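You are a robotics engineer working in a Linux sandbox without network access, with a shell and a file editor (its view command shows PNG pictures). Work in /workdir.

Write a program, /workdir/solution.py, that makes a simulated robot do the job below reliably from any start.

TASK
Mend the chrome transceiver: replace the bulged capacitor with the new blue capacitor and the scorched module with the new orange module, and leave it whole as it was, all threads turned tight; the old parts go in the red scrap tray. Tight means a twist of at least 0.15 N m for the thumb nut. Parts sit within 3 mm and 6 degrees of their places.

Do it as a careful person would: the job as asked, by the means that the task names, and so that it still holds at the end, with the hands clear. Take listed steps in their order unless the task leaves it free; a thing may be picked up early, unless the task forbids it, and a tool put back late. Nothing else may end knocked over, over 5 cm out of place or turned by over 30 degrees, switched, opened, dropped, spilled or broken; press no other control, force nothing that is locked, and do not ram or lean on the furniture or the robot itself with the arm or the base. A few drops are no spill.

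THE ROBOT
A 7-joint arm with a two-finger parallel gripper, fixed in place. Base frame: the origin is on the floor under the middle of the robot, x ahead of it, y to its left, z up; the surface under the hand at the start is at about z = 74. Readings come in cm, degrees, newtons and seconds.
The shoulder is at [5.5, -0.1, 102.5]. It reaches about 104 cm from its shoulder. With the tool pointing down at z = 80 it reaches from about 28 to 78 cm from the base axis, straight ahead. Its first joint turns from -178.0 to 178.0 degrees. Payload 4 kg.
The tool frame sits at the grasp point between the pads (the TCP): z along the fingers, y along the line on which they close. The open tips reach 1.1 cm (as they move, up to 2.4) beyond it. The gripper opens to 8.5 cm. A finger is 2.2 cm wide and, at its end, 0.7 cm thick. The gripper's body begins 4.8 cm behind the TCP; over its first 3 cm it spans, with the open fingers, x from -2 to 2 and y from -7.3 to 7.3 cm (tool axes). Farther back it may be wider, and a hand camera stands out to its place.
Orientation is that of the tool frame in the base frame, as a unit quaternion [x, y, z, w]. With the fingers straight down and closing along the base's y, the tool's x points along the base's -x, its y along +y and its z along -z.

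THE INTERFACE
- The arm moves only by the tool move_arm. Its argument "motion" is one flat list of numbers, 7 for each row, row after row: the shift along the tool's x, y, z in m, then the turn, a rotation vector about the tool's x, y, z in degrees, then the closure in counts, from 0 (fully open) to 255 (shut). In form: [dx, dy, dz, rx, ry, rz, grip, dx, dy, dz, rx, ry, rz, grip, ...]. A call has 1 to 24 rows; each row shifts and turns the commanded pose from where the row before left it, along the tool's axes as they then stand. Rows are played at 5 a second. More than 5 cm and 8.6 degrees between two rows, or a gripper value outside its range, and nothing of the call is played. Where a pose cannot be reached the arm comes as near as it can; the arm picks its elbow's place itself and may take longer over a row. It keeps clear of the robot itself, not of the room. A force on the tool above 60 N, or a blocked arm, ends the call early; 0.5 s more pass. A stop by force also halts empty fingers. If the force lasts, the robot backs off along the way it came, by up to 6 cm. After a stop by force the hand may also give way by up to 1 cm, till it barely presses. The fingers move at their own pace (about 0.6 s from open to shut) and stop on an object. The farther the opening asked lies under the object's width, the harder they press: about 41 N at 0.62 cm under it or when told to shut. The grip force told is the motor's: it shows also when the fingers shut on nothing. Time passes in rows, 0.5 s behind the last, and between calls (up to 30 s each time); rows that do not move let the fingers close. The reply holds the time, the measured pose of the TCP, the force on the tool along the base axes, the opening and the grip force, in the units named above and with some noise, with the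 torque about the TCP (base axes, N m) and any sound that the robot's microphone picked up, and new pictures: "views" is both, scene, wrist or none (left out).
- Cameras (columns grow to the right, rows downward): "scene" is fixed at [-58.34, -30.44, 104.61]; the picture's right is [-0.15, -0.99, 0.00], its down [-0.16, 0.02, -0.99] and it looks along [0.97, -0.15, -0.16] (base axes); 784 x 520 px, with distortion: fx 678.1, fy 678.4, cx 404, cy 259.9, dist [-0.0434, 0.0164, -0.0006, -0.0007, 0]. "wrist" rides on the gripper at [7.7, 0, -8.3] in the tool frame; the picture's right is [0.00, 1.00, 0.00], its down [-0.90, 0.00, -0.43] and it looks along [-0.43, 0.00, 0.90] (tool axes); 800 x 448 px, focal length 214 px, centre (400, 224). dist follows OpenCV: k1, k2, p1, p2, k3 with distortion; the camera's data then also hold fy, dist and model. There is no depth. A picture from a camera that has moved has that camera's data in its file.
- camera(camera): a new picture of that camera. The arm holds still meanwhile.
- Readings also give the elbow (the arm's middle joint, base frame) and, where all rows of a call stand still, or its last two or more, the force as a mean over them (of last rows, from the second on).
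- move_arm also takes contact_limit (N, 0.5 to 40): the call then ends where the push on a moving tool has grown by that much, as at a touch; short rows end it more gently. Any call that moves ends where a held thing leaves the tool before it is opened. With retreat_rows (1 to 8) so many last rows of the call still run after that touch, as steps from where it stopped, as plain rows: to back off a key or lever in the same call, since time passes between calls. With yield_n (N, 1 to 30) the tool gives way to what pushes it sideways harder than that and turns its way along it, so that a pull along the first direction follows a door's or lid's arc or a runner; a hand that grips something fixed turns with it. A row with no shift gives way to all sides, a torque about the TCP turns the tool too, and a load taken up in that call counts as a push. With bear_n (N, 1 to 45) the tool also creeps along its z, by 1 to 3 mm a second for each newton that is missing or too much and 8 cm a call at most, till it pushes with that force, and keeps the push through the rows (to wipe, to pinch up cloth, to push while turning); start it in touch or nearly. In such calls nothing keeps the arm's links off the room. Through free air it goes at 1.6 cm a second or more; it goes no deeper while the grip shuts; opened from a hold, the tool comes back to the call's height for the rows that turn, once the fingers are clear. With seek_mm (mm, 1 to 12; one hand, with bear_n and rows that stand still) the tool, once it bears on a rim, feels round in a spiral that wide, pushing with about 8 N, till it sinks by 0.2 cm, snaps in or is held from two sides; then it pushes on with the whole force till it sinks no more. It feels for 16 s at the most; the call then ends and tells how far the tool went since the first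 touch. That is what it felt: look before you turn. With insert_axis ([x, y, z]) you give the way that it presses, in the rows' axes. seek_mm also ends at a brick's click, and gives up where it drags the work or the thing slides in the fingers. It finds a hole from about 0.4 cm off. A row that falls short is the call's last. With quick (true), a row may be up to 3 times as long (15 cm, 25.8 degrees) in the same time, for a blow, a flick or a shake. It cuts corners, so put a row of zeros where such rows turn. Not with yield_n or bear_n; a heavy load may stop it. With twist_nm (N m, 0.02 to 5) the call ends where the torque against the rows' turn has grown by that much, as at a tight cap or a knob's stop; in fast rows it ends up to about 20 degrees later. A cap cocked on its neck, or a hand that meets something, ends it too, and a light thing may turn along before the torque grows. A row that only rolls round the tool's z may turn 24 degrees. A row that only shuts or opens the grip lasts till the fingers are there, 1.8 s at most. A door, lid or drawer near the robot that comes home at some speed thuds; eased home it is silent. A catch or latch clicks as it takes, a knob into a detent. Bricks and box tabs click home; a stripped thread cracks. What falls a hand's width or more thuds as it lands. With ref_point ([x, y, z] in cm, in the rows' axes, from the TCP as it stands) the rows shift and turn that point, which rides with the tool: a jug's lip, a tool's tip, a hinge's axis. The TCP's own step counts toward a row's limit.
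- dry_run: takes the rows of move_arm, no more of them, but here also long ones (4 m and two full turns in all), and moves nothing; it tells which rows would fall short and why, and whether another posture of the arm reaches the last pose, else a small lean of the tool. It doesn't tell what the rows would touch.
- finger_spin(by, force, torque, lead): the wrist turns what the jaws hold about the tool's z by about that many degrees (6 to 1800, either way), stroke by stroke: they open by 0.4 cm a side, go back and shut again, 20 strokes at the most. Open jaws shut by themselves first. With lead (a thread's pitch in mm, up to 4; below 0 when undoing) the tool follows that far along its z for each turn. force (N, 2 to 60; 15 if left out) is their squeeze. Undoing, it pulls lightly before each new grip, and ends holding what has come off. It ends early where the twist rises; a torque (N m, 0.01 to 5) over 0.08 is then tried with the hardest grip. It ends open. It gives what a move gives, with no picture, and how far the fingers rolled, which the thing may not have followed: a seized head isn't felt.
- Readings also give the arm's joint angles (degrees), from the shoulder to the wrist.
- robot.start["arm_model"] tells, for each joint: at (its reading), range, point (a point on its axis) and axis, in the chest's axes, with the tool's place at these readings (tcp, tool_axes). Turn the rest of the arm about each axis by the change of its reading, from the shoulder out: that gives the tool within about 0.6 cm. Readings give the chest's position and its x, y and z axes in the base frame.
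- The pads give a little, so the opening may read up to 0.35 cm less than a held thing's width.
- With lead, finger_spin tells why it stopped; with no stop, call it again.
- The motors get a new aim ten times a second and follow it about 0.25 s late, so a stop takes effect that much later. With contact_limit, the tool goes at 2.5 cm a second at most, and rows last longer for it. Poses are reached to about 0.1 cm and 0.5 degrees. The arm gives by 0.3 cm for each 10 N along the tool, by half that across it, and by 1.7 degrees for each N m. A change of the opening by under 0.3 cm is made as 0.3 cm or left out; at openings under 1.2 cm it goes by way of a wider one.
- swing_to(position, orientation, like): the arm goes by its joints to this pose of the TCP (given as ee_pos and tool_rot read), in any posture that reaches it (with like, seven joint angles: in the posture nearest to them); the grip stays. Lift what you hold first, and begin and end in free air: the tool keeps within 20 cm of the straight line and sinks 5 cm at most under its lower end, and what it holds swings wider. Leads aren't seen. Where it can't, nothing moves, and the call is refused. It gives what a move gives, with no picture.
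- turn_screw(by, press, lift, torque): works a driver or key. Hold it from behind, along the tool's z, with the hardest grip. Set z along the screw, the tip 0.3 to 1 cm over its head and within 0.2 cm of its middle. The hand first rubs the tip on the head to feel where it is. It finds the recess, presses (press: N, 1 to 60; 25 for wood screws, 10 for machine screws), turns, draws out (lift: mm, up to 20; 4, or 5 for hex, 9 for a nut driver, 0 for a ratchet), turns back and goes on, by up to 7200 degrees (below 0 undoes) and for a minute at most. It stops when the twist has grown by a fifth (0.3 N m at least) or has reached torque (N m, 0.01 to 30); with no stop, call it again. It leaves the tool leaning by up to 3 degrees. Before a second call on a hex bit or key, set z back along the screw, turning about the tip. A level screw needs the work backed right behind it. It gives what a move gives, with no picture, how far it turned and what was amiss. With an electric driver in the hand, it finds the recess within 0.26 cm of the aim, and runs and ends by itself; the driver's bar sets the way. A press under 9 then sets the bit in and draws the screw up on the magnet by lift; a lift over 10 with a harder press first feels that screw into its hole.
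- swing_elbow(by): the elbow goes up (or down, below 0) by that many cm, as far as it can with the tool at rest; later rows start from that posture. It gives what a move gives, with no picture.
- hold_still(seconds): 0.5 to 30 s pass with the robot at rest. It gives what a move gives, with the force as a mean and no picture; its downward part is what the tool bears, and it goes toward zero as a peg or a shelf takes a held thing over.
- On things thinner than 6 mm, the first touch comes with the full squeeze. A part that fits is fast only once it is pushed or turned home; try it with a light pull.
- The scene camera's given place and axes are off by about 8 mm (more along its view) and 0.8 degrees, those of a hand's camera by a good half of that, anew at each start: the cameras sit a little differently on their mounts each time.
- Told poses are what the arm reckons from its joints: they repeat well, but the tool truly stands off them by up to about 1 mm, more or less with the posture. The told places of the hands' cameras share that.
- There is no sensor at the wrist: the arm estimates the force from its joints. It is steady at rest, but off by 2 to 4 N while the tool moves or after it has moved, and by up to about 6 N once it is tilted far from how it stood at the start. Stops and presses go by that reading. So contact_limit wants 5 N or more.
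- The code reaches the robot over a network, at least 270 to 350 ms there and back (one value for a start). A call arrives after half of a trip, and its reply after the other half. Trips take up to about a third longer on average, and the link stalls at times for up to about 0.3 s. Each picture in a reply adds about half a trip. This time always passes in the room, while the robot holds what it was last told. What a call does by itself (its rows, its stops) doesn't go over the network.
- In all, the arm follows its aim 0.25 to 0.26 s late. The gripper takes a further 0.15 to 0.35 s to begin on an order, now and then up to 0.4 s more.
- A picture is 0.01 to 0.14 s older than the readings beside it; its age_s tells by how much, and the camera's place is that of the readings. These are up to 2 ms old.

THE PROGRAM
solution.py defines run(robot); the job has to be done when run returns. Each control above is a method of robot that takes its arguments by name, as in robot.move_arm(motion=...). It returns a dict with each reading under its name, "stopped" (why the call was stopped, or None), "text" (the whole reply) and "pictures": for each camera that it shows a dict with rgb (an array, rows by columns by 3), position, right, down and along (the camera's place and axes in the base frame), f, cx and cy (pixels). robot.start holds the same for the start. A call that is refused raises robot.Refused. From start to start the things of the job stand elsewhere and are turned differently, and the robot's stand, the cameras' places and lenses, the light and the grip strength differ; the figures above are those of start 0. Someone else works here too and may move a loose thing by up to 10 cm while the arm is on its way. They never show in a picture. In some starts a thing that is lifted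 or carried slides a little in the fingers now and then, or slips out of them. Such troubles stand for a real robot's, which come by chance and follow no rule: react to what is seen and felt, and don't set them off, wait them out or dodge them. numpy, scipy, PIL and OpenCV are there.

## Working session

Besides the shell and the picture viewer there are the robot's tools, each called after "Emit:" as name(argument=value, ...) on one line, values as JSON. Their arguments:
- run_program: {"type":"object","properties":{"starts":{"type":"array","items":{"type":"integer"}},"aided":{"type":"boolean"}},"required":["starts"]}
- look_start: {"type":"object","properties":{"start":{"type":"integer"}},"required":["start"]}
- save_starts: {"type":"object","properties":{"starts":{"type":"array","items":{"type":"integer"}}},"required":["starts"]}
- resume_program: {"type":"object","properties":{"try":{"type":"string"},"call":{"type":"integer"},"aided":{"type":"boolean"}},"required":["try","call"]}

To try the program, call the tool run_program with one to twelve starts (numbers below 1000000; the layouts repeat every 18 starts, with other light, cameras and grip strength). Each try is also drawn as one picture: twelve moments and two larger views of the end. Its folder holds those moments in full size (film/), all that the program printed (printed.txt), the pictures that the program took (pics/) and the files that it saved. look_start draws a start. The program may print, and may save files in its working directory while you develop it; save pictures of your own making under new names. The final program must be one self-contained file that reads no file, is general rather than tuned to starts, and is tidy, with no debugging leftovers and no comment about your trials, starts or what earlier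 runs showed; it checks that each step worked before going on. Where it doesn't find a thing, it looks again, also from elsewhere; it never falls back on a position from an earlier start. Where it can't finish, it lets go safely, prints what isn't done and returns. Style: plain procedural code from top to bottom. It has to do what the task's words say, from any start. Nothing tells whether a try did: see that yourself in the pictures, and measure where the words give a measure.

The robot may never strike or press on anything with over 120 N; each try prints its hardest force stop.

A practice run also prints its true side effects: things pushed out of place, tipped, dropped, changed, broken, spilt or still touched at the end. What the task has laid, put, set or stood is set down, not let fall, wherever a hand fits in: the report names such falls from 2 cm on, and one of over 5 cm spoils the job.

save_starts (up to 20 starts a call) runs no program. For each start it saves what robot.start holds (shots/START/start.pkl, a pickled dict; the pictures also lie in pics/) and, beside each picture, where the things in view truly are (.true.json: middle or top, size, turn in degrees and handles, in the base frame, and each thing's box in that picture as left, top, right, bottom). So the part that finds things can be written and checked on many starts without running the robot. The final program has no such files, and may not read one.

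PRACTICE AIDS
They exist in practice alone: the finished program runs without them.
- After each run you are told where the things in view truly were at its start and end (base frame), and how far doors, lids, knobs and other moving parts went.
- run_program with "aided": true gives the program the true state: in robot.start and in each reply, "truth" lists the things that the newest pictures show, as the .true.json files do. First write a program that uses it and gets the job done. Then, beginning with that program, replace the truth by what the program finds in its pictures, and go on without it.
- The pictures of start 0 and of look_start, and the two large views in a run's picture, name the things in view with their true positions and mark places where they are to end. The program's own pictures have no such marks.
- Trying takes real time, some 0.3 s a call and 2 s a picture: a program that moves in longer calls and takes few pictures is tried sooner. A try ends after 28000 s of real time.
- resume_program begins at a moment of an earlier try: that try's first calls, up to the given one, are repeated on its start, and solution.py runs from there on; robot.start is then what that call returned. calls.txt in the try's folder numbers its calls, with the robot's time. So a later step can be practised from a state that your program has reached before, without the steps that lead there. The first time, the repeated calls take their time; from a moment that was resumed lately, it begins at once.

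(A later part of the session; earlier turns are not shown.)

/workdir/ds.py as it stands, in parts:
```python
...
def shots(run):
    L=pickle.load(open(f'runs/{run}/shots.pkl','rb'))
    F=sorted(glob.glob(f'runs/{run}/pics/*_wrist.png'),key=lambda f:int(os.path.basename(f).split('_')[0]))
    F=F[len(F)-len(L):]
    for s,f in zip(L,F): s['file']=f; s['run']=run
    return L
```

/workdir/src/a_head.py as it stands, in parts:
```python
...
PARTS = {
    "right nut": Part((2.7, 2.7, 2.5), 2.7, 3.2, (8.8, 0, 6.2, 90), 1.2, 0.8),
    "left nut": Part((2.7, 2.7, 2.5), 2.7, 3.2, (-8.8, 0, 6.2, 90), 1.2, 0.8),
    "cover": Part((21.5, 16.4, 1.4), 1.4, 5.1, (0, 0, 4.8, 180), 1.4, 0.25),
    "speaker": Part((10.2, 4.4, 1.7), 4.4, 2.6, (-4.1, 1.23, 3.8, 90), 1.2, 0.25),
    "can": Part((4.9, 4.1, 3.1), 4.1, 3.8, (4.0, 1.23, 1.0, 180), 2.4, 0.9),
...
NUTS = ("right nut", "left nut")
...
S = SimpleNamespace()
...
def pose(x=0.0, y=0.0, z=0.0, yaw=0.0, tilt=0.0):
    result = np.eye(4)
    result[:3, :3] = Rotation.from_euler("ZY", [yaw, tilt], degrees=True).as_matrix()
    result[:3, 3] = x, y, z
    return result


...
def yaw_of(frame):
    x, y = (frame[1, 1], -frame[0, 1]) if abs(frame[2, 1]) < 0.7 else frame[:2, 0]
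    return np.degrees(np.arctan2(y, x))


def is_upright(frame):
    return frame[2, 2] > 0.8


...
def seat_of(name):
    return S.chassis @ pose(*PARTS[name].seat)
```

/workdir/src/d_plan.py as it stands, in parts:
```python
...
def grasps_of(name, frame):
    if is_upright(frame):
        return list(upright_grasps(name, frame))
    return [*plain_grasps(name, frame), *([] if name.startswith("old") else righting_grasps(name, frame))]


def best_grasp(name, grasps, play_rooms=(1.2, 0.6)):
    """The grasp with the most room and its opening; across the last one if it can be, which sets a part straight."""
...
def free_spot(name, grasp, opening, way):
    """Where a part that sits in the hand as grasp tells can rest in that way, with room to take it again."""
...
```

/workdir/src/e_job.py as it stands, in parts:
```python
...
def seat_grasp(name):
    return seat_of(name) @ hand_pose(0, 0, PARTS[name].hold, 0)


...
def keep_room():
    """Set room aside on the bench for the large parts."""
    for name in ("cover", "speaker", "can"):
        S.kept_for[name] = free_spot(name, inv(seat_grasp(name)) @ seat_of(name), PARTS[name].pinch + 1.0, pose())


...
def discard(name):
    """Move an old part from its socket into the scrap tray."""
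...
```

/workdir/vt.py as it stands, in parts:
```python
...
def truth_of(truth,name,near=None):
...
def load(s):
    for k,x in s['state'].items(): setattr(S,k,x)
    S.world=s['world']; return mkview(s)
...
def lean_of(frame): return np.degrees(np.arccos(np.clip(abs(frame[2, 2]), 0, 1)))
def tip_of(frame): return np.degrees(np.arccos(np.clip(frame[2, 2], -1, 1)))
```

```bash
cd /workdir && cat src/e_job.py src/y_dev.py src/z_tail.py
```

```text
# ---------------------------------------------------------------- taking and putting parts

def approach(goal, opening, short_by=0.25):
    """Bring the open fingers down round a part."""
    open_to(opening)
    travel(at_height(goal, CRUISE))
    move(raised(goal, 3.5))
    if lower(goal, 0.0, step=0.4) > short_by:
        raise Mishap("the fingers came down on something")


def grip(name, frame, width, off_by=0.35):
    """Shut the fingers on the part that rests at frame."""
    found = shut()
    if abs(found - width) > off_by:
        open_to(max(found, width) + 0.8)
        raise Mishap(f"the fingers did not get the {name}")
    if is_round(name) and is_upright(frame):
        frame = pose(*frame[:3, 3], yaw_of(tool()) + 180)
    S.held, S.held_width, S.grasp, S.way = name, found, inv(tool()) @ frame, pose()
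    S.place.pop(name, None)
    S.seated.discard(name)


def let_go(play_room=1.0):
    S.pinched_along[S.held] = S.aim[:3, 1]
    open_to(S.held_width + play_room)
    rise()


def seat_grasp(name):
    return seat_of(name) @ hand_pose(0, 0, PARTS[name].hold, 0)


def take_out(name):
    """Lift a part from its seat in the transceiver."""
    find_chassis()
    part = PARTS[name]
    approach(seat_grasp(name), part.pinch + 1.0)
    grip(name, seat_of(name), part.pinch)
    move(raised(S.aim, part.lead_in + 0.6), step=0.3)
    rise()


def take_up(name):
    """Pick a part from the bench. Tells whether it now sits in the hand as it must for putting it in."""
    locate(name)
    frame = S.place[name]
    grasp, opening = best_grasp(name, grasps_of(name, frame))
    approach(grasp.goal, opening)
    grip(name, frame, grasp.width)
    S.way = grasp.way
    rise()
    return grasp.cost == 0


def fish_out(name):
    """Pick a fallen part from in or on the transceiver, where its pose is only roughly known."""
    frame = find_fallen_cover() if name == "cover" else find_in_transceiver(name)
    if name == "cover":
        grasps = [Grasp(frame @ hand_pose(0, 0, PARTS[name].hold, yaw), PARTS[name].pinch, 0, pose()) for yaw in (0, 180)]
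    else:
        grasps = list(plain_grasps(name, frame))
    grasp, opening = best_grasp(name, grasps, (2.4, 1.6, 0.8))
    S.pinched_along[name] = grasp.goal[:3, 1]
    approach(grasp.goal, opening, short_by=1.2)
    grip(name, raised(frame, tool()[2, 3] - grasp.goal[2, 3]), grasp.width, off_by=1.0)
    S.way = grasp.way
    move(raised(S.aim, 3), step=0.3)
    rise()


def recover(name):
    """Find a part that has fallen, and take it in hand unless it has landed on the bench."""
    try:
        fish_out(name) if name == "cover" else locate(name)
    except Mishap:
        if name == "cover":
            raise
        fish_out(name)
    S.fallen = None


def set_down(name, frame, slack=1.2):
    """Stand the held part at frame, feeling for what is under it."""
    goal = frame @ inv(S.grasp)
    travel(at_height(goal, CRUISE))
    move(raised(goal, 3.5))
    if lower(raised(goal, -0.8), 0.8 + slack) > 0.8 + slack:
        S.fixtures.append(boxes_of(name, frame)[0])
        raise Mishap(f"something is in the way of the {name}")
    S.place[name] = frame
    let_go()


def park(name):
    """Set the held part down on a free piece of the bench."""
    set_down(name, free_spot(name, S.grasp, S.held_width + 1.0, S.way))
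    S.kept_for.pop(name, None)


def over_seat(name):
    """The tool pose that puts the held part into its seat, the way round that suits the arm."""
    for turn in (0, 180):
        goal = seat_of(name) @ pose(yaw=turn) @ inv(S.grasp)
        if posture(at_height(goal, CRUISE), FULL_STRETCH) is not None:
            return goal
    raise Mishap(f"the seat of the {name} is out of reach")


def touch_seat(name, goal):
    """Bring the held part down towards goal till it touches. Gives the height that is left."""
    move(raised(goal, PARTS[name].lead_in + 1.0))
    left = lower(raised(goal, -0.6), 0.6 + PARTS[name].rests) - 0.6
    if left < -0.4:
        raise Mishap(f"the seat of the {name} is not where it was")
    return left


def insert(name):
    """Lower the held part into its seat, feeling round for it where the part stops short."""
    goal, rests = over_seat(name), PARTS[name].rests
    travel(at_height(goal, CRUISE))
    for shift in AIMS:
        if touch_seat(name, goal @ pose(*shift)) < rests:
            return
        feel_in(9)
        if tool()[2, 3] - goal[2, 3] < rests + SLIDE:
            return
        move(raised(S.aim, 1.0), step=0.3)
    raise Mishap(f"the {name} does not go in")


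def snap_in(name):
    """Push the held part into its socket till it is heard to snap home."""
    goal, S.snapped = over_seat(name), False
    travel(at_height(goal, CRUISE))
    for shift in AIMS[:2]:
        touch_seat(name, goal @ pose(*shift))
        for _ in range(3):
            if S.snapped or not feel_in(22):
                break
        if S.snapped:
            return
        move(raised(S.aim, 1.0), step=0.3)
    raise Mishap(f"the {name} does not snap in")


def sits_home(name):
    """Feel with the shut fingertips whether the part under the hand is all the way down in its seat."""
    top = seat_of(name)[2, 3] + (HANDLE if name == "cover" else PARTS[name].size)[2]
    goal = at_height(S.aim, top + FINGERTIP)
    shut()
    move(raised(goal, 1.8))
    height = lower(raised(goal, -0.6), 0.6 + 0.2) - 0.6
    rise()
    return abs(height) < 0.3


def spin(by, torque, lead):
    S.held = None
    text = note(S.robot.finger_spin(by=by, torque=torque, lead=lead, force=20))["text"]
    S.aim = tool()
    S.grip = int(round(254 * (1 - S.reply["width"] / FULL_OPENING)))
    return text


def unscrew(name):
    """Turn a nut off its stud and lift it."""
    part = PARTS[name]
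    for rounds in range(6):
        find_chassis()
        approach(raised(seat_grasp(name), min(0.2 * rounds, 0.4)), part.pinch + 1.3)
        if "come off" in spin(-900, 1.0, -PITCH):
            grip(name, at_height(seat_of(name), S.aim[2, 3] - part.hold), part.pinch)
            rise()
            return
    raise Mishap(f"the {name} does not come off")


def screw_down(name):
    """Turn the nut that is between the fingers down till the twist has risen. Tells whether it did."""
    for rounds in range(5):
        if rounds:
            find_chassis()
            approach(raised(seat_grasp(name), max(0.4 - 0.2 * rounds, 0)), PARTS[name].pinch + 1.3)
        tight = "rose to the torque" in spin(900, TIGHT, PITCH)
        rise()
        if tight:
            return True
    return False


# ---------------------------------------------------------------- the job

def persist(step, *arguments):
    """Do a step, and begin it afresh after a mishap."""
    for _ in range(7):
        try:
            rise()
            if S.fallen:
                recover(S.fallen)
            return step(*arguments)
        except Mishap as mishap:
            print(f"{mishap}: trying again")
    raise Stuck("a step failed again and again: " + " ".join([step.__name__, *arguments]))


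def keep_room():
    """Set room aside on the bench for the large parts."""
    for name in ("cover", "speaker", "can"):
        S.kept_for[name] = free_spot(name, inv(seat_grasp(name)) @ seat_of(name), PARTS[name].pinch + 1.0, pose())


def stand_up(name):
    """See that a part stands upright on the bench."""
    for _ in range(6):
        if S.held != name:
            locate(name)
            if is_upright(S.place[name]):
                return
            take_up(name)
        park(name)
    raise Mishap(f"the {name} does not stand")


def lay_aside(name):
    """Move a part from the transceiver to the bench."""
    if name in S.seated:
        unscrew(name) if name in NUTS else take_out(name)
    if S.held == name:
        park(name)
    locate(name)


def discard(name):
    """Move an old part from its socket into the scrap tray."""
    if name in S.seated:
        take_out(name)
    elif S.held != name and not in_tray(name):
        take_up(name)
    if S.held == name:
        locate("tray")
        set_down(name, tray_spot(name))
    locate("tray")
    if not in_tray(name):
        locate(name)
    if not in_tray(name):
        raise Mishap(f"the {name} is not in the tray")
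    S.done.add(name)


def fetch(name):
    """Get a part into the hand with a fresh, straight grip, by way of a free place where it is hard to take."""
    if name in S.seated:
        unscrew(name) if name in NUTS else take_out(name)
    for _ in range(6):
        if S.held == name:
            park(name)
        find_chassis()
        if take_up(name):
            return
    raise Mishap(f"the {name} cannot be taken straight")


def install(name):
    """Fit a part from the bench into the transceiver, and check that it is home."""
    fetch(name)
    snap_in(name) if name in LATCHED else insert(name)
    S.seated.add(name)
    if name not in NUTS:
        let_go(0.8)
    elif not screw_down(name):
        raise Mishap(f"the {name} does not get tight")
    if name not in LATCHED and not sits_home(name):
        raise Mishap(f"the {name} is not home")
    S.done.add(name)


def mend():
    persist(find_transceiver)
    persist(survey)
    keep_room()
    persist(stand_up, "new capacitor")
    for name in (*NUTS, "cover", "speaker", "can"):
        persist(lay_aside, name)
    for kind in ("capacitor", "module"):
        persist(discard, "old " + kind)
        persist(install, "new " + kind)
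    for name in ("can", "speaker", "cover", *NUTS):
        persist(install, name)


def withdraw():
    """Set down what is still in the hand, and move the hand clear."""
    if S.held:
        try:
            park(S.held)
        except (Mishap, Stuck):
            if S.held:
                lower(at_height(S.aim, BENCH + FINGERTIP), np.inf)
                let_go()
    rise(CRUISE + 4)


def run(robot):
    S.robot, S.reply = robot, robot.start
    S.world, S.mount, S.gains = np.eye(4), np.eye(4), np.ones(3, np.float32)
    S.shoulder = np.array(robot.start["chest position"]) + robot.start["arm_model"]["point"][1]
    S.aim, S.grip, S.held, S.fallen, S.snapped = tool(), 0, None, None, False
    S.place, S.kept_for, S.pinched_along, S.fixtures, S.done = {}, {}, {}, [], set()
    S.seated = {name for name in PARTS if not name.startswith("new")}
    try:
        mend()
    except Stuck as trouble:
        print("Giving up:", trouble)
    try:
        withdraw()
    except Mishap as mishap:
        print(mishap)
    for name in PARTS:
        if name not in S.done:
            print(f"Not done: the {name} is not", "in the scrap tray" if name.startswith("old") else "fitted and checked")
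# ---- dev: truth logging and stand-ins
import pickle, time
def lean_of(frame): return np.degrees(np.arccos(np.clip(abs(frame[2, 2]), 0, 1)))
def tip_of(frame): return np.degrees(np.arccos(np.clip(frame[2, 2], -1, 1)))
TN={'right nut':'thumb nut','left nut':'thumb nut','cover':'chrome cover','speaker':'loudspeaker','can':'screening can','old capacitor':'bulged capacitor','new capacitor':'blue capacitor','old module':'scorched module','new module':'orange module','tray':'red scrap tray','chassis':'transceiver chassis'}
LOG=open('log.txt','w',buffering=1)
def log(*a): print(*a,file=LOG)
def show(F): return '%.2f %.2f %.2f yaw %.1f'%(*F[:3,3],yaw_of(F))
TRUTH=[None]; SHOTS=[]; TAG=['']
def truth_of(name,near):
    c=[(norm(carried(inv(S.world),np.array(t['centre']))-near),t) for t in TRUTH[0] or [] if t['name']==TN[name] and 'centre' in t]
    if not c: return None,None
    t=min(c,key=lambda a:a[0])[1]
    return carried(inv(S.world),np.array(t['centre'])),t
def versus(name,F):
    m=carried(F,np.array([0,-0.71,3.7])) if name=='chassis' else carried(F,np.array([0,0,2.2])) if name=='cover' else middle_of(name,F)
    c,t=truth_of(name,m)
    if c is None: return 'no truth'
    return 'err %.2f %.2f %.2f dyaw %.1f tilt %s/%.0f'%(*(m-c),(yaw_of(S.world@F)-t['yaw']+45)%90-45,t['tilt'],tip_of(F))
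_snap=snap
def snap():
    v=_snap(); TRUTH[0]=S.reply.get('truth')
    import inspect
    tag='/'.join([f.function for f in inspect.stack()[1:6] if f.function not in('g','look','persist','<genexpr>','<listcomp>')][:3])
    SHOTS.append(dict(tag=tag,name=TAG[0],tool=tool(),world=S.world,truth=TRUTH[0],width=S.reply['width'],time=S.reply['time_s'],call=S.robot.n,pic={k:v for k,v in S.reply['pictures']['wrist'].items() if k!='rgb'},
        state={k:(dict(x) if isinstance(x,dict) else set(x) if isinstance(x,set) else x) for k,x in vars(S).items() if k not in('robot','reply','bare','chassis_view')}))
    pickle.dump(SHOTS,open('shots.pkl','wb'))
    if hasattr(S,'bare'): np.save('bare.npy',S.bare)
    return v
_sight,_search,_fit=sight,search,fit_outline
def search(view,name,*a,**k):
    r=_search(view,name,*a,**k); log('      search',name,'%.2f'%r[0],show(r[1]),'t%.0f'%tip_of(r[1])); return r
def fit_outline(views,name,*a,**k):
    r=_fit(views,name,*a,**k); log('      fit',name,'%.2f'%r[1],show(r[0]),'t%.0f'%tip_of(r[0])); return r
_locate,_fc=locate,find_chassis
def locate(name):
    TAG[0]=name; old=S.place.get(name); _locate(name); F=S.place[name]
    log('   locate',name,show(F),'moved %.1f'%(-1 if old is None else norm(middle_of(name,F)-middle_of(name,old))),versus(name,F))
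def find_chassis():
    old=S.chassis; v=_fc(); log('   chassis',show(S.chassis),'moved %.2f'%gap_between(old,S.chassis),versus('chassis',S.chassis)); return v
def hand_log(name,when):
    TAG[0]=name; snap(); F=tool()@S.grasp
    m=carried(F,np.array([0,0,2.2])) if name=='cover' else middle_of(name,F); c,t=truth_of(name,m)
    if c is None: log('   inhand',when,name,'not seen'); return np.zeros(3)
    d=tool()[:3,:3].T@(c-m); log('   inhand',when,name,np.round(d,2),'tilt %s/%.0f'%(t['tilt'],tip_of(F)),'dyaw %.1f'%((yaw_of(S.world@F)-t['yaw']+45)%90-45),'w',S.reply['width']); return d
_travel=travel
def travel(goal):
    if S.held and S.lifted!=id(S.grasp) and TRUTH[0]: rise(); hand_log(S.held,'lifted'); S.lifted=id(S.grasp)
    import inspect
    f=inspect.stack()[1].function
    if FAULTS and S.held and f in('set_down','insert','snap_in'): drop(goal,f)
    _travel(goal)
    if S.held and TRUTH[0] and inspect.stack()[1].function in('insert','snap_in'): hand_log(S.held,'hover')
S.lifted=None
_lower=lower
def lower(goal,*a,**k):
    import inspect
    r=_lower(goal,*a,**k); f=inspect.stack()[1].function
    if f in('sits_home','touch_seat'): log('   '+f,TAG[0],'%.2f'%(r-0.6))
    if f=='set_down': log('   '+f,TAG[0],'%.2f'%(r-0.8))
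    return r
_feel=feel_in
def feel_in(force):
    z=tool()[2,3]; t=S.reply['time_s']; r=_feel(force)
    log('   feel_in',S.held,r,'snap' if S.snapped and S.held.startswith('new') else '','sank %.2f left %.2f %.0fs'%(z-tool()[2,3],(tool()@S.grasp)[2,3]-seat_of(S.held)[2,3],S.reply['time_s']-t))
    if TRUTH[0]: hand_log(S.held,'felt')
    return r
_fit_tr,_ffc,_cot=find_in_transceiver,find_fallen_cover,colour_on_top
def find_in_transceiver(name):
    TAG[0]=name; F=_fit_tr(name); log('   locate-in',name,show(F),versus(name,F)); return F
def find_fallen_cover():
    F=_ffc(); log('   locate-in cover',show(F),versus('cover',F)); return F
def colour_on_top(view,name,F):
    r=_cot(view,name,F); log('      colour',name,'%.2f'%r,'t%.0f'%tip_of(F)); return r
FAULTS=0.0
DROPPED=set(); RNG=[]
def drop(goal,f):
    name=S.held
    if not RNG: RNG.append(np.random.default_rng(int(abs(sum(S.robot.start['ee_pos']))*100+S.robot.start['pictures']['wrist']['rgb'].sum())))
    g=RNG[0]; key=(name,f=='set_down')
    if key in DROPPED: return
    DROPPED.add(key)
    if g.random()>FAULTS: return
    rise(); share=g.uniform(0,1); way=goal[:3,3]-S.aim[:3,3]; way[2]=0
    mid=pose(*(way*share))@S.aim
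    if name not in('cover','speaker','can'): mid=mid@pose(tilt=g.uniform(-15,15))
    if posture(mid) is None: return
    _travel(mid); step=mid[:3,:3].T@way/norm(way)*g.uniform(0,1.5)/100
    log('!! DROP',name,f,'share %.2f'%share,show(mid))
    S.robot.move_arm(motion=[float(x) for _ in range(4) for x in [*step,0,0,0,max(0,int(254*(1-(S.held_width+2)/FULL_OPENING)))]])
    play([[0]*6]*5)

# ---- dev logging
import traceback
class Spy:
    def __init__(s,r): s.r=r; s.n=0; s.start=r.start; s.Refused=r.Refused
    def __getattr__(s,k):
        f=getattr(s.r,k)
        def g(**kw):
            r=f(**kw); s.n+=1
            ex=[l[:160] for l in r['text'].split('\n') if not l.startswith(('chest','elbow','joint','tool_rot','time','ee_pos','contact_f','wrist_t','width','grasp','mean','stopped in row','stops so','truth','picture'))]
            if 'ee_pos' in r:
                T=pose(*r['ee_pos']); T[:3,:3]=Rotation.from_quat(r['tool_rot']).as_matrix(); T=inv(S.world)@T
                o={a:b for a,b in kw.items() if a not in('motion','position','orientation','like')}
                log('%4d %6.1f %-5s %6.2f %6.2f %6.2f y%4.0f l%3.0f w%.2f F%s'%(s.n,r['time_s'],k[:5],*T[:3,3],np.degrees(np.arctan2(T[1,0],T[0,0])),lean_of(T),r['width'],np.round(S.world[:3,:3].T@r['contact_force']).astype(int)),'q3=%d'%r['joint angles'][2],o or '','STOP' if r['stopped'] else '',*ex)
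            return r
        return g
def _wrap(n):
    f=globals()[n]
    def g(*a,**k):
        if a and isinstance(a[0],str): TAG[0]=a[0]
        log('>>',n,*[x for x in a if isinstance(x,str)]); t=time.process_time()
        try: return f(*a,**k)
        except (Mishap,Stuck) as e: log('!!',n,e); raise
        finally:
            if time.process_time()-t>3 and n in('free_spot','best_grasp'): log('   cpu',n,round(time.process_time()-t,1))
    g.__name__=n; globals()[n]=g
for _n in 'take_out take_up park discard insert snap_in unscrew screw_down stand_up free_spot install lay_aside find_transceiver survey recover fish_out'.split(): _wrap(_n)
_run=run
def run(robot):
    t=time.time()
    try: _run(Spy(robot))
    except Exception: log(traceback.format_exc()); print(traceback.format_exc()[-600:])
    print('sim',S.reply['time_s'],'real',round(time.time()-t),'cpu',round(time.process_time()))
```

```bash
cd /workdir && cat vt.py && cat plantest.py && cat ev.py && cat seg.sh && cat sub.py && ls runs | head -100 && nproc
```

```text
# offline vision test support
import json,time,pickle
from ds import *
exec(''.join(open('/workdir/src/'+f).read() for f in ['a_head.py','b_arm.py','c_see.py','d_plan.py']))
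S.bench=None; S.aim=np.eye(4); S.seated=set(); S.world=np.eye(4)
np.set_printoptions(suppress=True,precision=2,linewidth=200)
TN={'right nut':'thumb nut','left nut':'thumb nut','cover':'chrome cover','speaker':'loudspeaker','can':'screening can','old capacitor':'bulged capacitor','new capacitor':'blue capacitor','old module':'scorched module','new module':'orange module','tray':'red scrap tray','chassis':'transceiver chassis'}
def mkview(s):
    pic=dict(s['pic']); pic['rgb']=cv2.imread(s['file'])[:,:,::-1]
    T=s['world']@s['tool']; S.reply=dict(ee_pos=T[:3,3],tool_rot=Rotation.from_matrix(T[:3,:3]).as_quat(),width=s['width'],pictures={'wrist':pic})
    return view_of(S.reply)
def truth_of(truth,name,near=None):
    c=[]
    for t in truth or []:
        if t['name']==TN[name] and 'centre' in t:
            F=pose(*t['centre'],t['yaw']+(90 if name=='speaker' else 0))@pose(z=-t['size'][2]/2)
            if name=='chassis': F=F@pose(0,0.71)
            F=inv(S.world)@F
            if near is not None and abs(wrapped(yaw_of(F)-yaw_of(near)))>90: F=F@pose(yaw=180)
            c.append((0 if near is None else norm(F[:3,3]-near[:3,3]),F,t))
    return min(c,key=lambda a:a[0])[1:] if c else (None,None)
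def show(F): return '%.2f %.2f %.2f yaw %.2f'%(*F[:3,3],yaw_of(F))
def err(F,G): return '%5.2f %5.2f %5.2f y%5.2f'%(*(F-G)[:3,3],(yaw_of(F)-yaw_of(G)+90)%180-90)
def draw(view,name,frame,half=None,scale=3,pieces=None,tone='own',reach=2,boxes=()):
    t,p=LOOKS['nut' if name in NUTS else name]; p=pieces or p
    pts,nr=outline_of(view,p,frame); px=pixels_of(view,carried(frame,pts))
    m=clear_of(view,boxes); _,ed,_,_=edges_of(view,p,t if tone=='own' else tone,frame,reach,m)
    c=((px.min(0)+px.max(0))/2).astype(int); h=half or int((px.max(0)-px.min(0)).max()/2+12)
    im=(255*(view.rgb/255)**0.7*(0.75+0.25*m[...,None])).astype(np.uint8)[:,:,::-1]
    im=np.pad(im,((600,600),(600,600),(0,0)))[600+c[1]-h:600+c[1]+h,600+c[0]-h:600+c[0]+h]
    k=scale*64/h; im=cv2.resize(im,(scale*128,scale*128),interpolation=cv2.INTER_CUBIC)
    for q,col in ((px,(0,255,255)),(ed,(0,0,255))):
        for u in q: cv2.circle(im,tuple(np.round((u-c+h+0.5)*k-0.5).astype(int)),1,col,-1)
    return im
def grid(ims,cols,f='v/a.png'):
    ims=list(ims)
    while len(ims)%cols: ims.append(np.zeros_like(ims[0]))
    cv2.imwrite(f,np.vstack([np.hstack(ims[i:i+cols]) for i in range(0,len(ims),cols)]))
def calib(L,verbose=True):
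    S.world=L[0]['world']; S.mount=np.eye(4); S.gains=np.ones(3,np.float32)
    V=[mkview(s) for s in L if s['tag'] in('high','calib','survey')]
    balance_colours(V[0]); t0=time.process_time()
    sc,F=search(V[0],'cover',pose(1,1,78.8),8,range(-12,13,3))
    F,q=fit_outline(V,'cover',F,(12,8,4,2,2),calibrate=True)
    if verbose: print(L[0]['run'],'gains',S.gains,'score %.2f q %.2f'%(sc,q),show(F),'mount',S.mount[:3,3],Rotation.from_matrix(S.mount[:3,:3]).as_rotvec(degrees=True),'%.1fs'%(time.process_time()-t0))
    return V,F
exec(open('/workdir/src/c_find.py').read())
def load(s):
    for k,x in s['state'].items(): setattr(S,k,x)
    S.world=s['world']; return mkview(s)
def tonepic(v,tone,box,scale=3):
    x0,y0,x1,y1=box
    a=(255*np.clip(v.rgb*S.gains/255,0,1)**0.8).astype(np.uint8)[y0:y1,x0:x1,::-1]; t=np.repeat((255*tone_of(v,tone))[y0:y1,x0:x1,None],3,2).astype(np.uint8)
    return [cv2.resize(i,None,fx=scale,fy=scale,interpolation=cv2.INTER_CUBIC) for i in (a,t)]
def lean_of(frame): return np.degrees(np.arccos(np.clip(abs(frame[2, 2]), 0, 1)))
def tip_of(frame): return np.degrees(np.arccos(np.clip(frame[2, 2], -1, 1)))
from vt import *
import sys
exec(open('/workdir/src/e_job.py').read())
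for r in sys.argv[1:]:
    L=[s for s in shots(r) if s['name']=='new capacitor' and 'new capacitor' in s['state']['place']]
    if not L: continue
    load(L[0]); S.bare=np.load(f'runs/{r}/bare.npy'); S.kept_for={}; S.pinched_along={}
    t=time.time(); keep_room(); out=[r]+['%s %.0f,%.0f,%.0f'%(k[:3],*f[:2,3],yaw_of(f)) for k,f in S.kept_for.items()]+['|']
    n='new capacitor'
    try:
      for k in range(3):
        if lean_of(S.place[n])<45: break
        g,w,o,st=best_grasp(n); S.grasp=inv(g)@S.place[n]; S.aim=g; ly=lean_of(S.grasp)>68
        S.place[n]=f=free_spot(n,S.grasp,2.8,ly); out+=['cap %.0f,%.0f l%.0f'%(*f[:2,3],lean_of(g))]
      for n in (*NUTS,'cover','speaker','can'):
        S.seated.discard(n); S.aim=seat_grasp(n); S.place[n]=f=free_spot(n,inv(seat_grasp(n))@seat_of(n),PARTS[n].pinch+1); S.kept_for.pop(n,None); out+=['%s %.0f,%.0f,%.0f'%(n[:3],*f[:2,3],yaw_of(f))]
      for n in ('new capacitor','new module'):
        g,w,o,st=best_grasp(n); out+=[n[4:7],str(st)]
        S.aim=g; f=free_spot(n,inv(g)@S.place[n],w+1); out+=['%.0f,%.0f'%(*f[:2,3],)]
    except Exception as e: out+=[repr(e)]
    print(*out,'%.1fs'%(time.time()-t))
import sys,re,numpy as np
for r in sys.argv[1:]:
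    print('==',r); t=''
    for l in open(f'runs/{r}/log.txt'):
        m=re.match(r' *(\d+) +([\d.]+) ',l)
        if m: t=m.group(1)
        if 'inhand' in l:
            m=re.search(r'\[(.*)\] tilt (\d+)/(\d+) dyaw (\S+)',l)
            if not m: print(t,l.strip()); continue
            d=np.array(m.group(1).split(),float)
            if np.abs(d).max()>0.22 or abs(int(m.group(2))-int(m.group(3)))>3 or (abs(float(m.group(4)))>2.5 and not('nut' in l or 'capac' in l)): print(t,l.strip())
        elif l.startswith('!!') and not any(k in l for k in('stand_up',)): print(t,l.strip())
        elif l.startswith(('   locate','   chassis')):
            m=re.search(r'moved (\S+) err (\S+) (\S+) (\S+)',l)
            if not m or float(m.group(1))>0.6 or max(abs(float(x)) for x in m.groups()[1:])>0.22: print(t,l.strip())
        elif 'leant' in l or 'thud' in l: print(l.strip()[:200])
seg () 
{ 
    awk -v a=$2 -v b=$3 '/^ *[0-9]+ +[0-9.]+ /{n=$1} n>=a&&n<=b' runs/$1/log.txt | grep -v "^      " | sed "s/ q3=[-0-9]*//; s/{'views': 'wrist'}/pic/; s/contact_limit/cl/" | cut -c1-${4:-170}
}
def sub(p,*pairs):
    p='/workdir/src/'+p; s=open(p).read()
    for a,b in pairs:
        assert s.count(a)==1,(p,a,s.count(a))
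        s=s.replace(a,b)
    open(p,'w').write(s)
def between(p,a,b,new):
    p='/workdir/src/'+p; s=open(p).read(); i=s.index(a); j=s.index(b,i) if b else len(s)
    open(p,'w').write(s[:i]+new+s[j:])
002_start0
003_start0
004_start0
005_start0
006_start0
007_start0
008_start0
009_start0
010_start0
011_start0
012_start0
013_start0
014_start10
014_start14
014_start6
015_start0
015_start11
015_start5
015_start6
016_start13
016_start3
016_start6
017_start1
017_start10
017_start11
017_start12
017_start2
017_start3
017_start4
017_start5
017_start6
017_start7
017_start8
017_start9
018_start9
019_start2
020_start9
021_start9
022_start1
023_start11
023_start12
023_start13
023_start14
023_start15
023_start16
023_start17
023_start18
023_start24
023_start3
023_start5
023_start8
2
```

```bash
cd /workdir && cat ds.py && cat > plantest.py <<'EOF'
from vt import *
import sys
exec(open('/workdir/src/e_job.py').read())
for r in sys.argv[1:]:
    L=[s for s in shots(r) if s['name']=='new capacitor' and 'new capacitor' in s['state']['place']]
    if not L: continue
    load(L[0]); S.bare=np.load(f'runs/{r}/bare.npy'); S.kept_for={}; S.pinched_along={}
    n='new capacitor'
    T,t=truth_of(L[0]['truth'],n)
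    t0=time.time(); keep_room(); out=[r,'tilt',t and t['tilt'],'%.0f'%tip_of(S.place[n])]+['%s %.0f,%.0f,%.0f'%(k[:3],*f[:2,3],yaw_of(f)) for k,f in S.kept_for.items()]+['|']
    try:
      for k in range(3):
        if is_upright(S.place[n]): break
        g,o=best_grasp(n,grasps_of(n,S.place[n])); S.grasp=inv(g.goal)@S.place[n]; S.aim=g.goal
        S.place[n]=f=free_spot(n,S.grasp,2.8,g.way); out+=['cap c%.2f %.0f,%.0f l%.0f>%.0f'%(g.cost,*f[:2,3],lean_of(g.goal),lean_of(f@inv(S.grasp)))]
      for n in (*NUTS,'cover','speaker','can'):
        S.seated.discard(n); S.aim=seat_grasp(n); S.place[n]=f=free_spot(n,inv(seat_grasp(n))@seat_of(n),PARTS[n].pinch+1,pose()); S.kept_for.pop(n,None); out+=['%s %.0f,%.0f,%.0f'%(n[:3],*f[:2,3],yaw_of(f))]
      for n in ('new capacitor','new module'):
        g,o=best_grasp(n,grasps_of(n,S.place[n])); out+=[n[4:7],'%.2f'%g.cost]
    except Exception as e: out+=[repr(e)]
    print(*out,'%.1fs'%(time.time()-t0))
EOF
python plantest.py 017_start{1,2,3,4,5,6,7,8,9,10,11,12} 023_start{14,17,18,24}
```

```text
import pickle,glob,os,cv2,numpy as np
def shots(run):
    L=pickle.load(open(f'runs/{run}/shots.pkl','rb'))
    F=sorted(glob.glob(f'runs/{run}/pics/*_wrist.png'),key=lambda f:int(os.path.basename(f).split('_')[0]))
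    F=F[len(F)-len(L):]
    for s,f in zip(L,F): s['file']=f; s['run']=run
    return L
017_start1 tilt 90 90 cov -23,0,90 spe -12,-16,-0 can 8,-15,90 | cap c0.32 28,-4 l35>55 rig 0,-15,90 lef -22,-16,90 cov -26,0,180 spe -13,-15,180 can 7,-15,180 cap 0.00 mod 0.00 1.9s
017_start2 tilt 90 90 cov -24,0,90 spe -13,-16,-0 can 0,-15,90 | cap c1.32 11,-16 l0>0 cap c0.32 -22,-16 l35>55 rig 13,-16,90 lef 19,-16,90 cov -27,0,180 spe -13,-15,180 can 0,-15,180 cap 0.00 mod 0.00 1.7s
017_start4 tilt 90 90 cov -23,-2,90 spe 0,-16,-0 can 10,-15,90 | cap c1.02 -10,-16 l0>0 cap c0.32 -9,-15 l35>55 rig 17,-16,90 lef 23,-16,90 cov -26,-3,180 spe 0,-16,-0 can 10,-15,180 cap 0.00 mod 0.00 1.9s
017_start5 tilt 90 90 cov -23,-1,90 spe -30,-17,-0 can -5,-15,90 | cap c0.32 8,-14 l35>55 rig -12,-16,90 lef -18,-17,90 cov -26,-2,180 spe -28,-16,180 can -5,-15,180 cap 0.00 mod 0.00 1.1s
017_start6 tilt 90 90 cov -22,0,90 spe -11,-16,180 can 1,-16,90 | cap c1.80 8,-15 l0>0 cap c0.32 -26,-15 l35>55 rig 8,-15,90 lef -32,-16,90 cov -25,0,180 spe -16,-15,180 can 1,-15,180 cap 0.00 mod 0.56 2.1s
017_start7 tilt 90 90 cov -23,0,90 spe -12,-15,-0 can 2,-15,90 | cap c0.39 28,-15 l28>62 rig 9,-14,90 lef -22,-15,90 cov -26,0,180 spe -13,-14,-0 can 0,-15,180 cap 0.00 mod 0.00 1.4s
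017_start8 tilt 90 90 cov -23,0,90 spe -12,-16,-0 can 0,-15,90 | cap c1.02 11,-17 l0>0 cap c0.32 7,-15 l35>55 rig -22,-16,90 lef 13,-16,90 cov -26,0,180 spe -13,-15,-0 can 0,-15,180 cap 0.00 mod 0.00 1.6s
017_start9 tilt 90 90 cov -23,-2,90 spe 13,-15,-0 can -3,-15,90 | cap c0.32 -9,-14 l35>55 rig 28,-1,90 lef 23,-15,90 cov -26,0,180 spe -18,-14,180 can -3,-15,180 cap 0.00 mod 0.00 1.2s
017_start10 tilt 90 90 cov -22,1,90 spe -12,-15,-0 can 1,-15,90 | cap c0.32 28,-4 l35>55 rig 8,-15,90 lef 14,-16,90 cov -25,1,180 spe -12,-14,-0 can -2,-14,180 cap 0.00 mod 0.00 1.5s
017_start11 tilt 90 90 cov -23,-1,90 spe -12,-16,-0 can 0,-15,90 | cap c0.44 22,-16 l35>55 rig 15,-16,90 lef -22,-16,90 cov -26,-3,180 spe -12,-15,-0 can 0,-15,180 cap 0.00 mod 0.00 1.3s
017_start12 tilt 90 90 cov -30,1,90 spe -16,-12,90 can 0,-14,90 | cap c1.02 7,-15 l0>0 cap c0.32 -15,1 l35>55 rig -7,-14,90 lef 7,-14,90 cov -30,4,180 spe -16,-12,90 can 0,-14,180 cap 0.00 mod 0.00 1.6s
023_start14 tilt 90 90 cov -23,-1,90 spe 12,-16,-0 can 0,-15,90 | cap c0.32 -8,-14 l35>55 rig -13,-16,90 lef -19,-16,90 cov -26,-3,180 spe 12,-16,180 can 0,-15,180 cap 0.00 mod 0.00 1.7s
023_start17 tilt 90 90 cov -23,-4,90 spe 0,-16,-0 can -10,-15,90 | cap c0.39 23,-16 l28>62 rig 18,-16,180 lef 10,-13,90 cov -26,-1,180 spe -20,-15,180 can 0,-15,180 cap 0.00 mod 0.00 1.5s
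023_start18 tilt 90 90 cov -23,0,90 spe -12,-16,-0 can 0,-15,90 | cap c0.32 22,-16 l35>55 rig 7,-15,90 lef -22,-16,90 cov -26,0,180 spe -13,-15,180 can 0,-15,180 cap 0.00 mod 0.66 2.3s
023_start24 tilt 90 90 cov -23,0,90 spe -12,-16,-0 can 7,-15,90 | cap c1.80 -1,-16 l0>0 cap c0.32 -27,-15 l35>55 rig 0,-15,90 lef 19,-16,90 cov -26,0,180 spe -13,-15,180 can 7,-15,180 cap 0.00 mod 0.55 2.2s
```

```bash
cd /workdir && python - <<'EOF'
from ds import *
import collections
for r in ('023_start3','017_start4'):
    L=shots(r); print(r,len(L),collections.Counter(s['tag'] for s in L))
L=shots('023_start3')
for s in L:
    if s['call']>360: print(s['call'],s['tag'],s['name'],[ (np.round(t['centre'],1).tolist(),t['tilt']) for t in s['truth'] if t['name']=='thumb nut'])
EOF
```

```text
023_start3 186 Counter({'measure/locate/locate': 106, 'guesses/locate/locate': 21, 'find_chassis/find_chassis/fetch': 13, 'hand_log/travel/set_down': 7, 'find_chassis/find_chassis/unscrew': 6, 'hand_log/travel/insert': 6, 'find_transceiver/mend': 5, 'find_chassis/find_chassis/take_out': 5, 'head_first/locate/locate': 4, 'hand_log/travel/snap_in': 4, 'survey/mend': 3, 'overlook/find_transceiver/mend': 2, 'hand_log/travel/measure': 2, 'hand_log/feel_in/snap_in': 2})
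017_start4 107 Counter({'measure/locate/locate': 38, 'hand_log/see_in_hand/set_down': 8, 'find_transceiver/mend/run': 7, 'find_chassis/find_chassis/fetch': 7, 'hand_log/travel/insert': 7, 'hand_log/see_in_hand/insert': 7, 'hand_log/travel/set_down': 6, 'find_chassis/find_chassis/unscrew': 6, 'find_chassis/find_chassis/tighten': 6, 'find_chassis/find_chassis/take_out': 5, 'head_first/locate/locate': 4, 'survey/mend/run': 3, 'hand_log/travel/measure': 2, 'find_chassis/find_chassis/mend': 1})
369 find_chassis/find_chassis/fetch right nut [([37.4, -34.6, 75.2], 0), ([63.2, -41.6, 75.3], 90)]
371 measure/locate/locate right nut [([37.4, -34.6, 75.2], 0), ([63.2, -41.6, 75.3], 90)]
373 measure/locate/locate right nut [([37.4, -34.6, 75.2], 0), ([63.2, -41.6, 75.3], 90)]
375 measure/locate/locate right nut [([37.4, -34.6, 75.2], 0), ([63.2, -41.6, 75.3], 90)]
377 measure/locate/locate right nut [([37.4, -34.6, 75.2], 0), ([63.2, -41.6, 75.3], 90)]
379 guesses/locate/locate right nut [([37.4, -34.6, 75.2], 0), ([63.2, -41.6, 75.3], 90)]
381 measure/locate/locate right nut [([37.4, -34.6, 75.2], 0), ([63.2, -41.6, 75.3], 90)]
383 guesses/locate/locate right nut [([37.4, -34.6, 75.2], 0), ([63.2, -41.6, 75.3], 90)]
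385 measure/locate/locate right nut [([37.4, -34.6, 75.2], 0), ([63.2, -41.6, 75.3], 90)]
387 measure/locate/locate right nut [([37.4, -34.6, 75.2], 0), ([63.2, -41.6, 75.3], 90)]
389 guesses/locate/locate right nut [([37.4, -34.6, 75.2], 0), ([63.2, -41.6, 75.3], 90)]
391 measure/locate/locate right nut [([37.4, -34.6, 75.2], 0), ([63.2, -41.6, 75.3], 90)]
393 measure/locate/locate right nut [([37.4, -34.6, 75.2], 0), ([63.2, -41.6, 75.3], 90)]
400 hand_log/travel/set_down right nut [([37.4, -34.6, 75.2], 0), ([63.3, -41.5, 87.3], 90)]
407 find_chassis/find_chassis/fetch right nut [([37.4, -34.6, 75.2], 0), ([55.1, -38.0, 75.3], 90)]
409 measure/locate/locate right nut [([37.4, -34.6, 75.2], 0), ([55.1, -38.0, 75.3], 90)]
411 measure/locate/locate right nut [([37.4, -34.6, 75.2], 0), ([55.1, -38.0, 75.3], 90)]
413 measure/locate/locate right nut [([37.4, -34.6, 75.2], 0), ([55.1, -38.0, 75.3], 90)]
415 measure/locate/locate right nut [([37.4, -34.6, 75.2], 0), ([55.1, -38.0, 75.3], 90)]
417 guesses/locate/locate right nut [([37.4, -34.6, 75.2], 0), ([55.1, -38.0, 75.3], 90)]
419 measure/locate/locate right nut [([37.4, -34.6, 75.2], 0), ([55.1, -38.0, 75.3], 90)]
421 measure/locate/locate right nut [([37.4, -34.6, 75.2], 0), ([55.1, -38.0, 75.3], 90)]
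423 guesses/locate/locate right nut [([37.4, -34.6, 75.2], 0), ([55.1, -38.0, 75.3], 90)]
425 measure/locate/locate right nut [([37.4, -34.6, 75.2], 0), ([55.1, -38.0, 75.3], 90)]
427 measure/locate/locate right nut [([37.4, -34.6, 75.2], 0), ([55.1, -38.0, 75.3], 90)]
429 guesses/locate/locate right nut [([37.4, -34.6, 75.2], 0), ([55.1, -38.0, 75.3], 90)]
431 measure/locate/locate right nut [([37.4, -34.6, 75.2], 0), ([55.1, -38.0, 75.3], 90)]
433 measure/locate/locate right nut [([37.4, -34.6, 75.2], 0), ([55.1, -38.0, 75.3], 90)]
435 find_chassis/find_chassis/fetch right nut [([37.4, -34.6, 75.2], 0), ([55.1, -38.0, 75.3], 90)]
437 measure/locate/locate right nut [([37.4, -34.6, 75.2], 0), ([55.1, -38.0, 75.3], 90)]
439 measure/locate/locate right nut [([37.4, -34.6, 75.2], 0), ([55.1, -38.0, 75.3], 90)]
441 measure/locate/locate right nut [([37.4, -34.6, 75.2], 0), ([55.1, -38.0, 75.3], 90)]
443 measure/locate/locate right nut [([37.4, -34.6, 75.2], 0), ([55.1, -38.0, 75.3], 90)]
445 guesses/locate/locate right nut [([37.4, -34.6, 75.2], 0), ([55.1, -38.0, 75.3], 90)]
447 measure/locate/locate right nut [([37.4, -34.6, 75.2], 0), ([55.1, -38.0, 75.3], 90)]
449 guesses/locate/locate right nut [([37.4, -34.6, 75.2], 0), ([55.1, -38.0, 75.3], 90)]
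451 measure/locate/locate right nut [([37.4, -34.6, 75.2], 0), ([55.1, -38.0, 75.3], 90)]
453 measure/locate/locate right nut [([37.4, -34.6, 75.2], 0), ([55.1, -38.0, 75.3], 90)]
455 guesses/locate/locate right nut [([37.4, -34.6, 75.2], 0), ([55.1, -38.0, 75.3], 90)]
457 measure/locate/locate right nut [([37.4, -34.6, 75.2], 0), ([55.1, -38.0, 75.3], 90)]
459 measure/locate/locate right nut [([37.4, -34.6, 75.2], 0), ([55.1, -38.0, 75.3], 90)]
461 find_chassis/find_chassis/fetch right nut [([37.4, -34.6, 75.2], 0), ([55.1, -38.0, 75.3], 90)]
463 measure/locate/locate right nut [([37.4, -34.6, 75.2], 0), ([55.1, -38.0, 75.3], 90)]
465 measure/locate/locate right nut [([37.4, -34.6, 75.2], 0), ([55.1, -38.0, 75.3], 90)]
467 measure/locate/locate right nut [([37.4, -34.6, 75.2], 0), ([55.1, -38.0, 75.3], 90)]
469 measure/locate/locate right nut [([37.4, -34.6, 75.2], 0), ([55.1, -38.0, 75.3], 90)]
471 guesses/locate/locate right nut [([37.4, -34.6, 75.2], 0), ([55.1, -38.0, 75.3], 90)]
473 measure/locate/locate right nut [([37.4, -34.6, 75.2], 0), ([55.1, -38.0, 75.3], 90)]
475 guesses/locate/locate right nut [([37.4, -34.6, 75.2], 0), ([55.1, -38.0, 75.3], 90)]
477 measure/locate/locate right nut [([37.4, -34.6, 75.2], 0), ([55.1, -38.0, 75.3], 90)]
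479 measure/locate/locate right nut [([37.4, -34.6, 75.2], 0), ([55.1, -38.0, 75.3], 90)]
481 guesses/locate/locate right nut [([37.4, -34.6, 75.2], 0), ([55.1, -38.0, 75.3], 90)]
483 measure/locate/locate right nut [([37.4, -34.6, 75.2], 0), ([55.1, -38.0, 75.3], 90)]
485 measure/locate/locate right nut [([37.4, -34.6, 75.2], 0), ([55.1, -38.0, 75.3], 90)]
487 find_chassis/find_chassis/fetch right nut [([37.4, -34.6, 75.2], 0), ([55.1, -38.0, 75.3], 90)]
489 measure/locate/locate right nut [([37.4, -34.6, 75.2], 0), ([55.1, -38.0, 75.3], 90)]
491 measure/locate/locate right nut [([37.4, -34.6, 75.2], 0), ([55.1, -38.0, 75.3], 90)]
493 measure/locate/locate right nut [([37.4, -34.6, 75.2], 0), ([55.1, -38.0, 75.3], 90)]
495 measure/locate/locate right nut [([37.4, -34.6, 75.2], 0), ([55.1, -38.0, 75.3], 90)]
497 guesses/locate/locate right nut [([37.4, -34.6, 75.2], 0), ([55.1, -38.0, 75.3], 90)]
499 measure/locate/locate right nut [([37.4, -34.6, 75.2], 0), ([55.1, -38.0, 75.3], 90)]
501 measure/locate/locate right nut [([37.4, -34.6, 75.2], 0), ([55.1, -38.0, 75.3], 90)]
503 guesses/locate/locate right nut [([37.4, -34.6, 75.2], 0), ([55.1, -38.0, 75.3], 90)]
505 measure/locate/locate right nut [([37.4, -34.6, 75.2], 0), ([55.1, -38.0, 75.3], 90)]
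507 measure/locate/locate right nut [([37.4, -34.6, 75.2], 0), ([55.1, -38.0, 75.3], 90)]
509 guesses/locate/locate right nut [([37.4, -34.6, 75.2], 0), ([55.1, -38.0, 75.3], 90)]
511 measure/locate/locate right nut [([37.4, -34.6, 75.2], 0), ([55.1, -38.0, 75.3], 90)]
513 measure/locate/locate right nut [([37.4, -34.6, 75.2], 0), ([55.1, -38.0, 75.3], 90)]
515 find_chassis/find_chassis/fetch right nut [([37.4, -34.6, 75.2], 0), ([55.1, -38.0, 75.3], 90)]
517 measure/locate/locate right nut [([37.4, -34.6, 75.2], 0), ([55.1, -38.0, 75.3], 90)]
519 measure/locate/locate right nut [([37.4, -34.6, 75.2], 0), ([55.1, -38.0, 75.3], 90)]
521 measure/locate/locate right nut [([37.4, -34.6, 75.2], 0), ([55.1, -38.0, 75.3], 90)]
523 measure/locate/locate right nut [([37.4, -34.6, 75.2], 0), ([55.1, -38.0, 75.3], 90)]
525 guesses/locate/locate right nut [([37.4, -34.6, 75.2], 0), ([55.1, -38.0, 75.3], 90)]
527 measure/locate/locate right nut [([37.4, -34.6, 75.2], 0), ([55.1, -38.0, 75.3], 90)]
529 guesses/locate/locate right nut [([37.4, -34.6, 75.2], 0), ([55.1, -38.0, 75.3], 90)]
531 measure/locate/locate right nut [([37.4, -34.6, 75.2], 0), ([55.1, -38.0, 75.3], 90)]
533 measure/locate/locate right nut [([37.4, -34.6, 75.2], 0), ([55.1, -38.0, 75.3], 90)]
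535 guesses/locate/locate right nut [([37.4, -34.6, 75.2], 0), ([55.1, -38.0, 75.3], 90)]
537 measure/locate/locate right nut [([37.4, -34.6, 75.2], 0), ([55.1, -38.0, 75.3], 90)]
539 measure/locate/locate right nut [([37.4, -34.6, 75.2], 0), ([55.1, -38.0, 75.3], 90)]
541 find_chassis/find_chassis/fetch right nut [([37.4, -34.6, 75.2], 0), ([55.1, -38.0, 75.3], 90)]
543 measure/locate/locate right nut [([37.4, -34.6, 75.2], 0), ([55.1, -38.0, 75.3], 90)]
545 measure/locate/locate right nut [([37.4, -34.6, 75.2], 0), ([55.1, -38.0, 75.3], 90)]
547 measure/locate/locate right nut [([37.4, -34.6, 75.2], 0), ([55.1, -38.0, 75.3], 90)]
549 measure/locate/locate right nut [([37.4, -34.6, 75.2], 0), ([55.1, -38.0, 75.3], 90)]
551 guesses/locate/locate right nut [([37.4, -34.6, 75.2], 0), ([55.1, -38.0, 75.3], 90)]
553 measure/locate/locate right nut [([37.4, -34.6, 75.2], 0), ([55.1, -38.0, 75.3], 90)]
555 measure/locate/locate right nut [([37.4, -34.6, 75.2], 0), ([55.1, -38.0, 75.3], 90)]
557 guesses/locate/locate right nut [([37.4, -34.6, 75.2], 0), ([55.1, -38.0, 75.3], 90)]
559 measure/locate/locate right nut [([37.4, -34.6, 75.2], 0), ([55.1, -38.0, 75.3], 90)]
561 measure/locate/locate right nut [([37.4, -34.6, 75.2], 0), ([55.1, -38.0, 75.3], 90)]
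563 guesses/locate/locate right nut [([37.4, -34.6, 75.2], 0), ([55.1, -38.0, 75.3], 90)]
565 measure/locate/locate right nut [([37.4, -34.6, 75.2], 0), ([55.1, -38.0, 75.3], 90)]
567 measure/locate/locate right nut [([37.4, -34.6, 75.2], 0), ([55.1, -38.0, 75.3], 90)]
```

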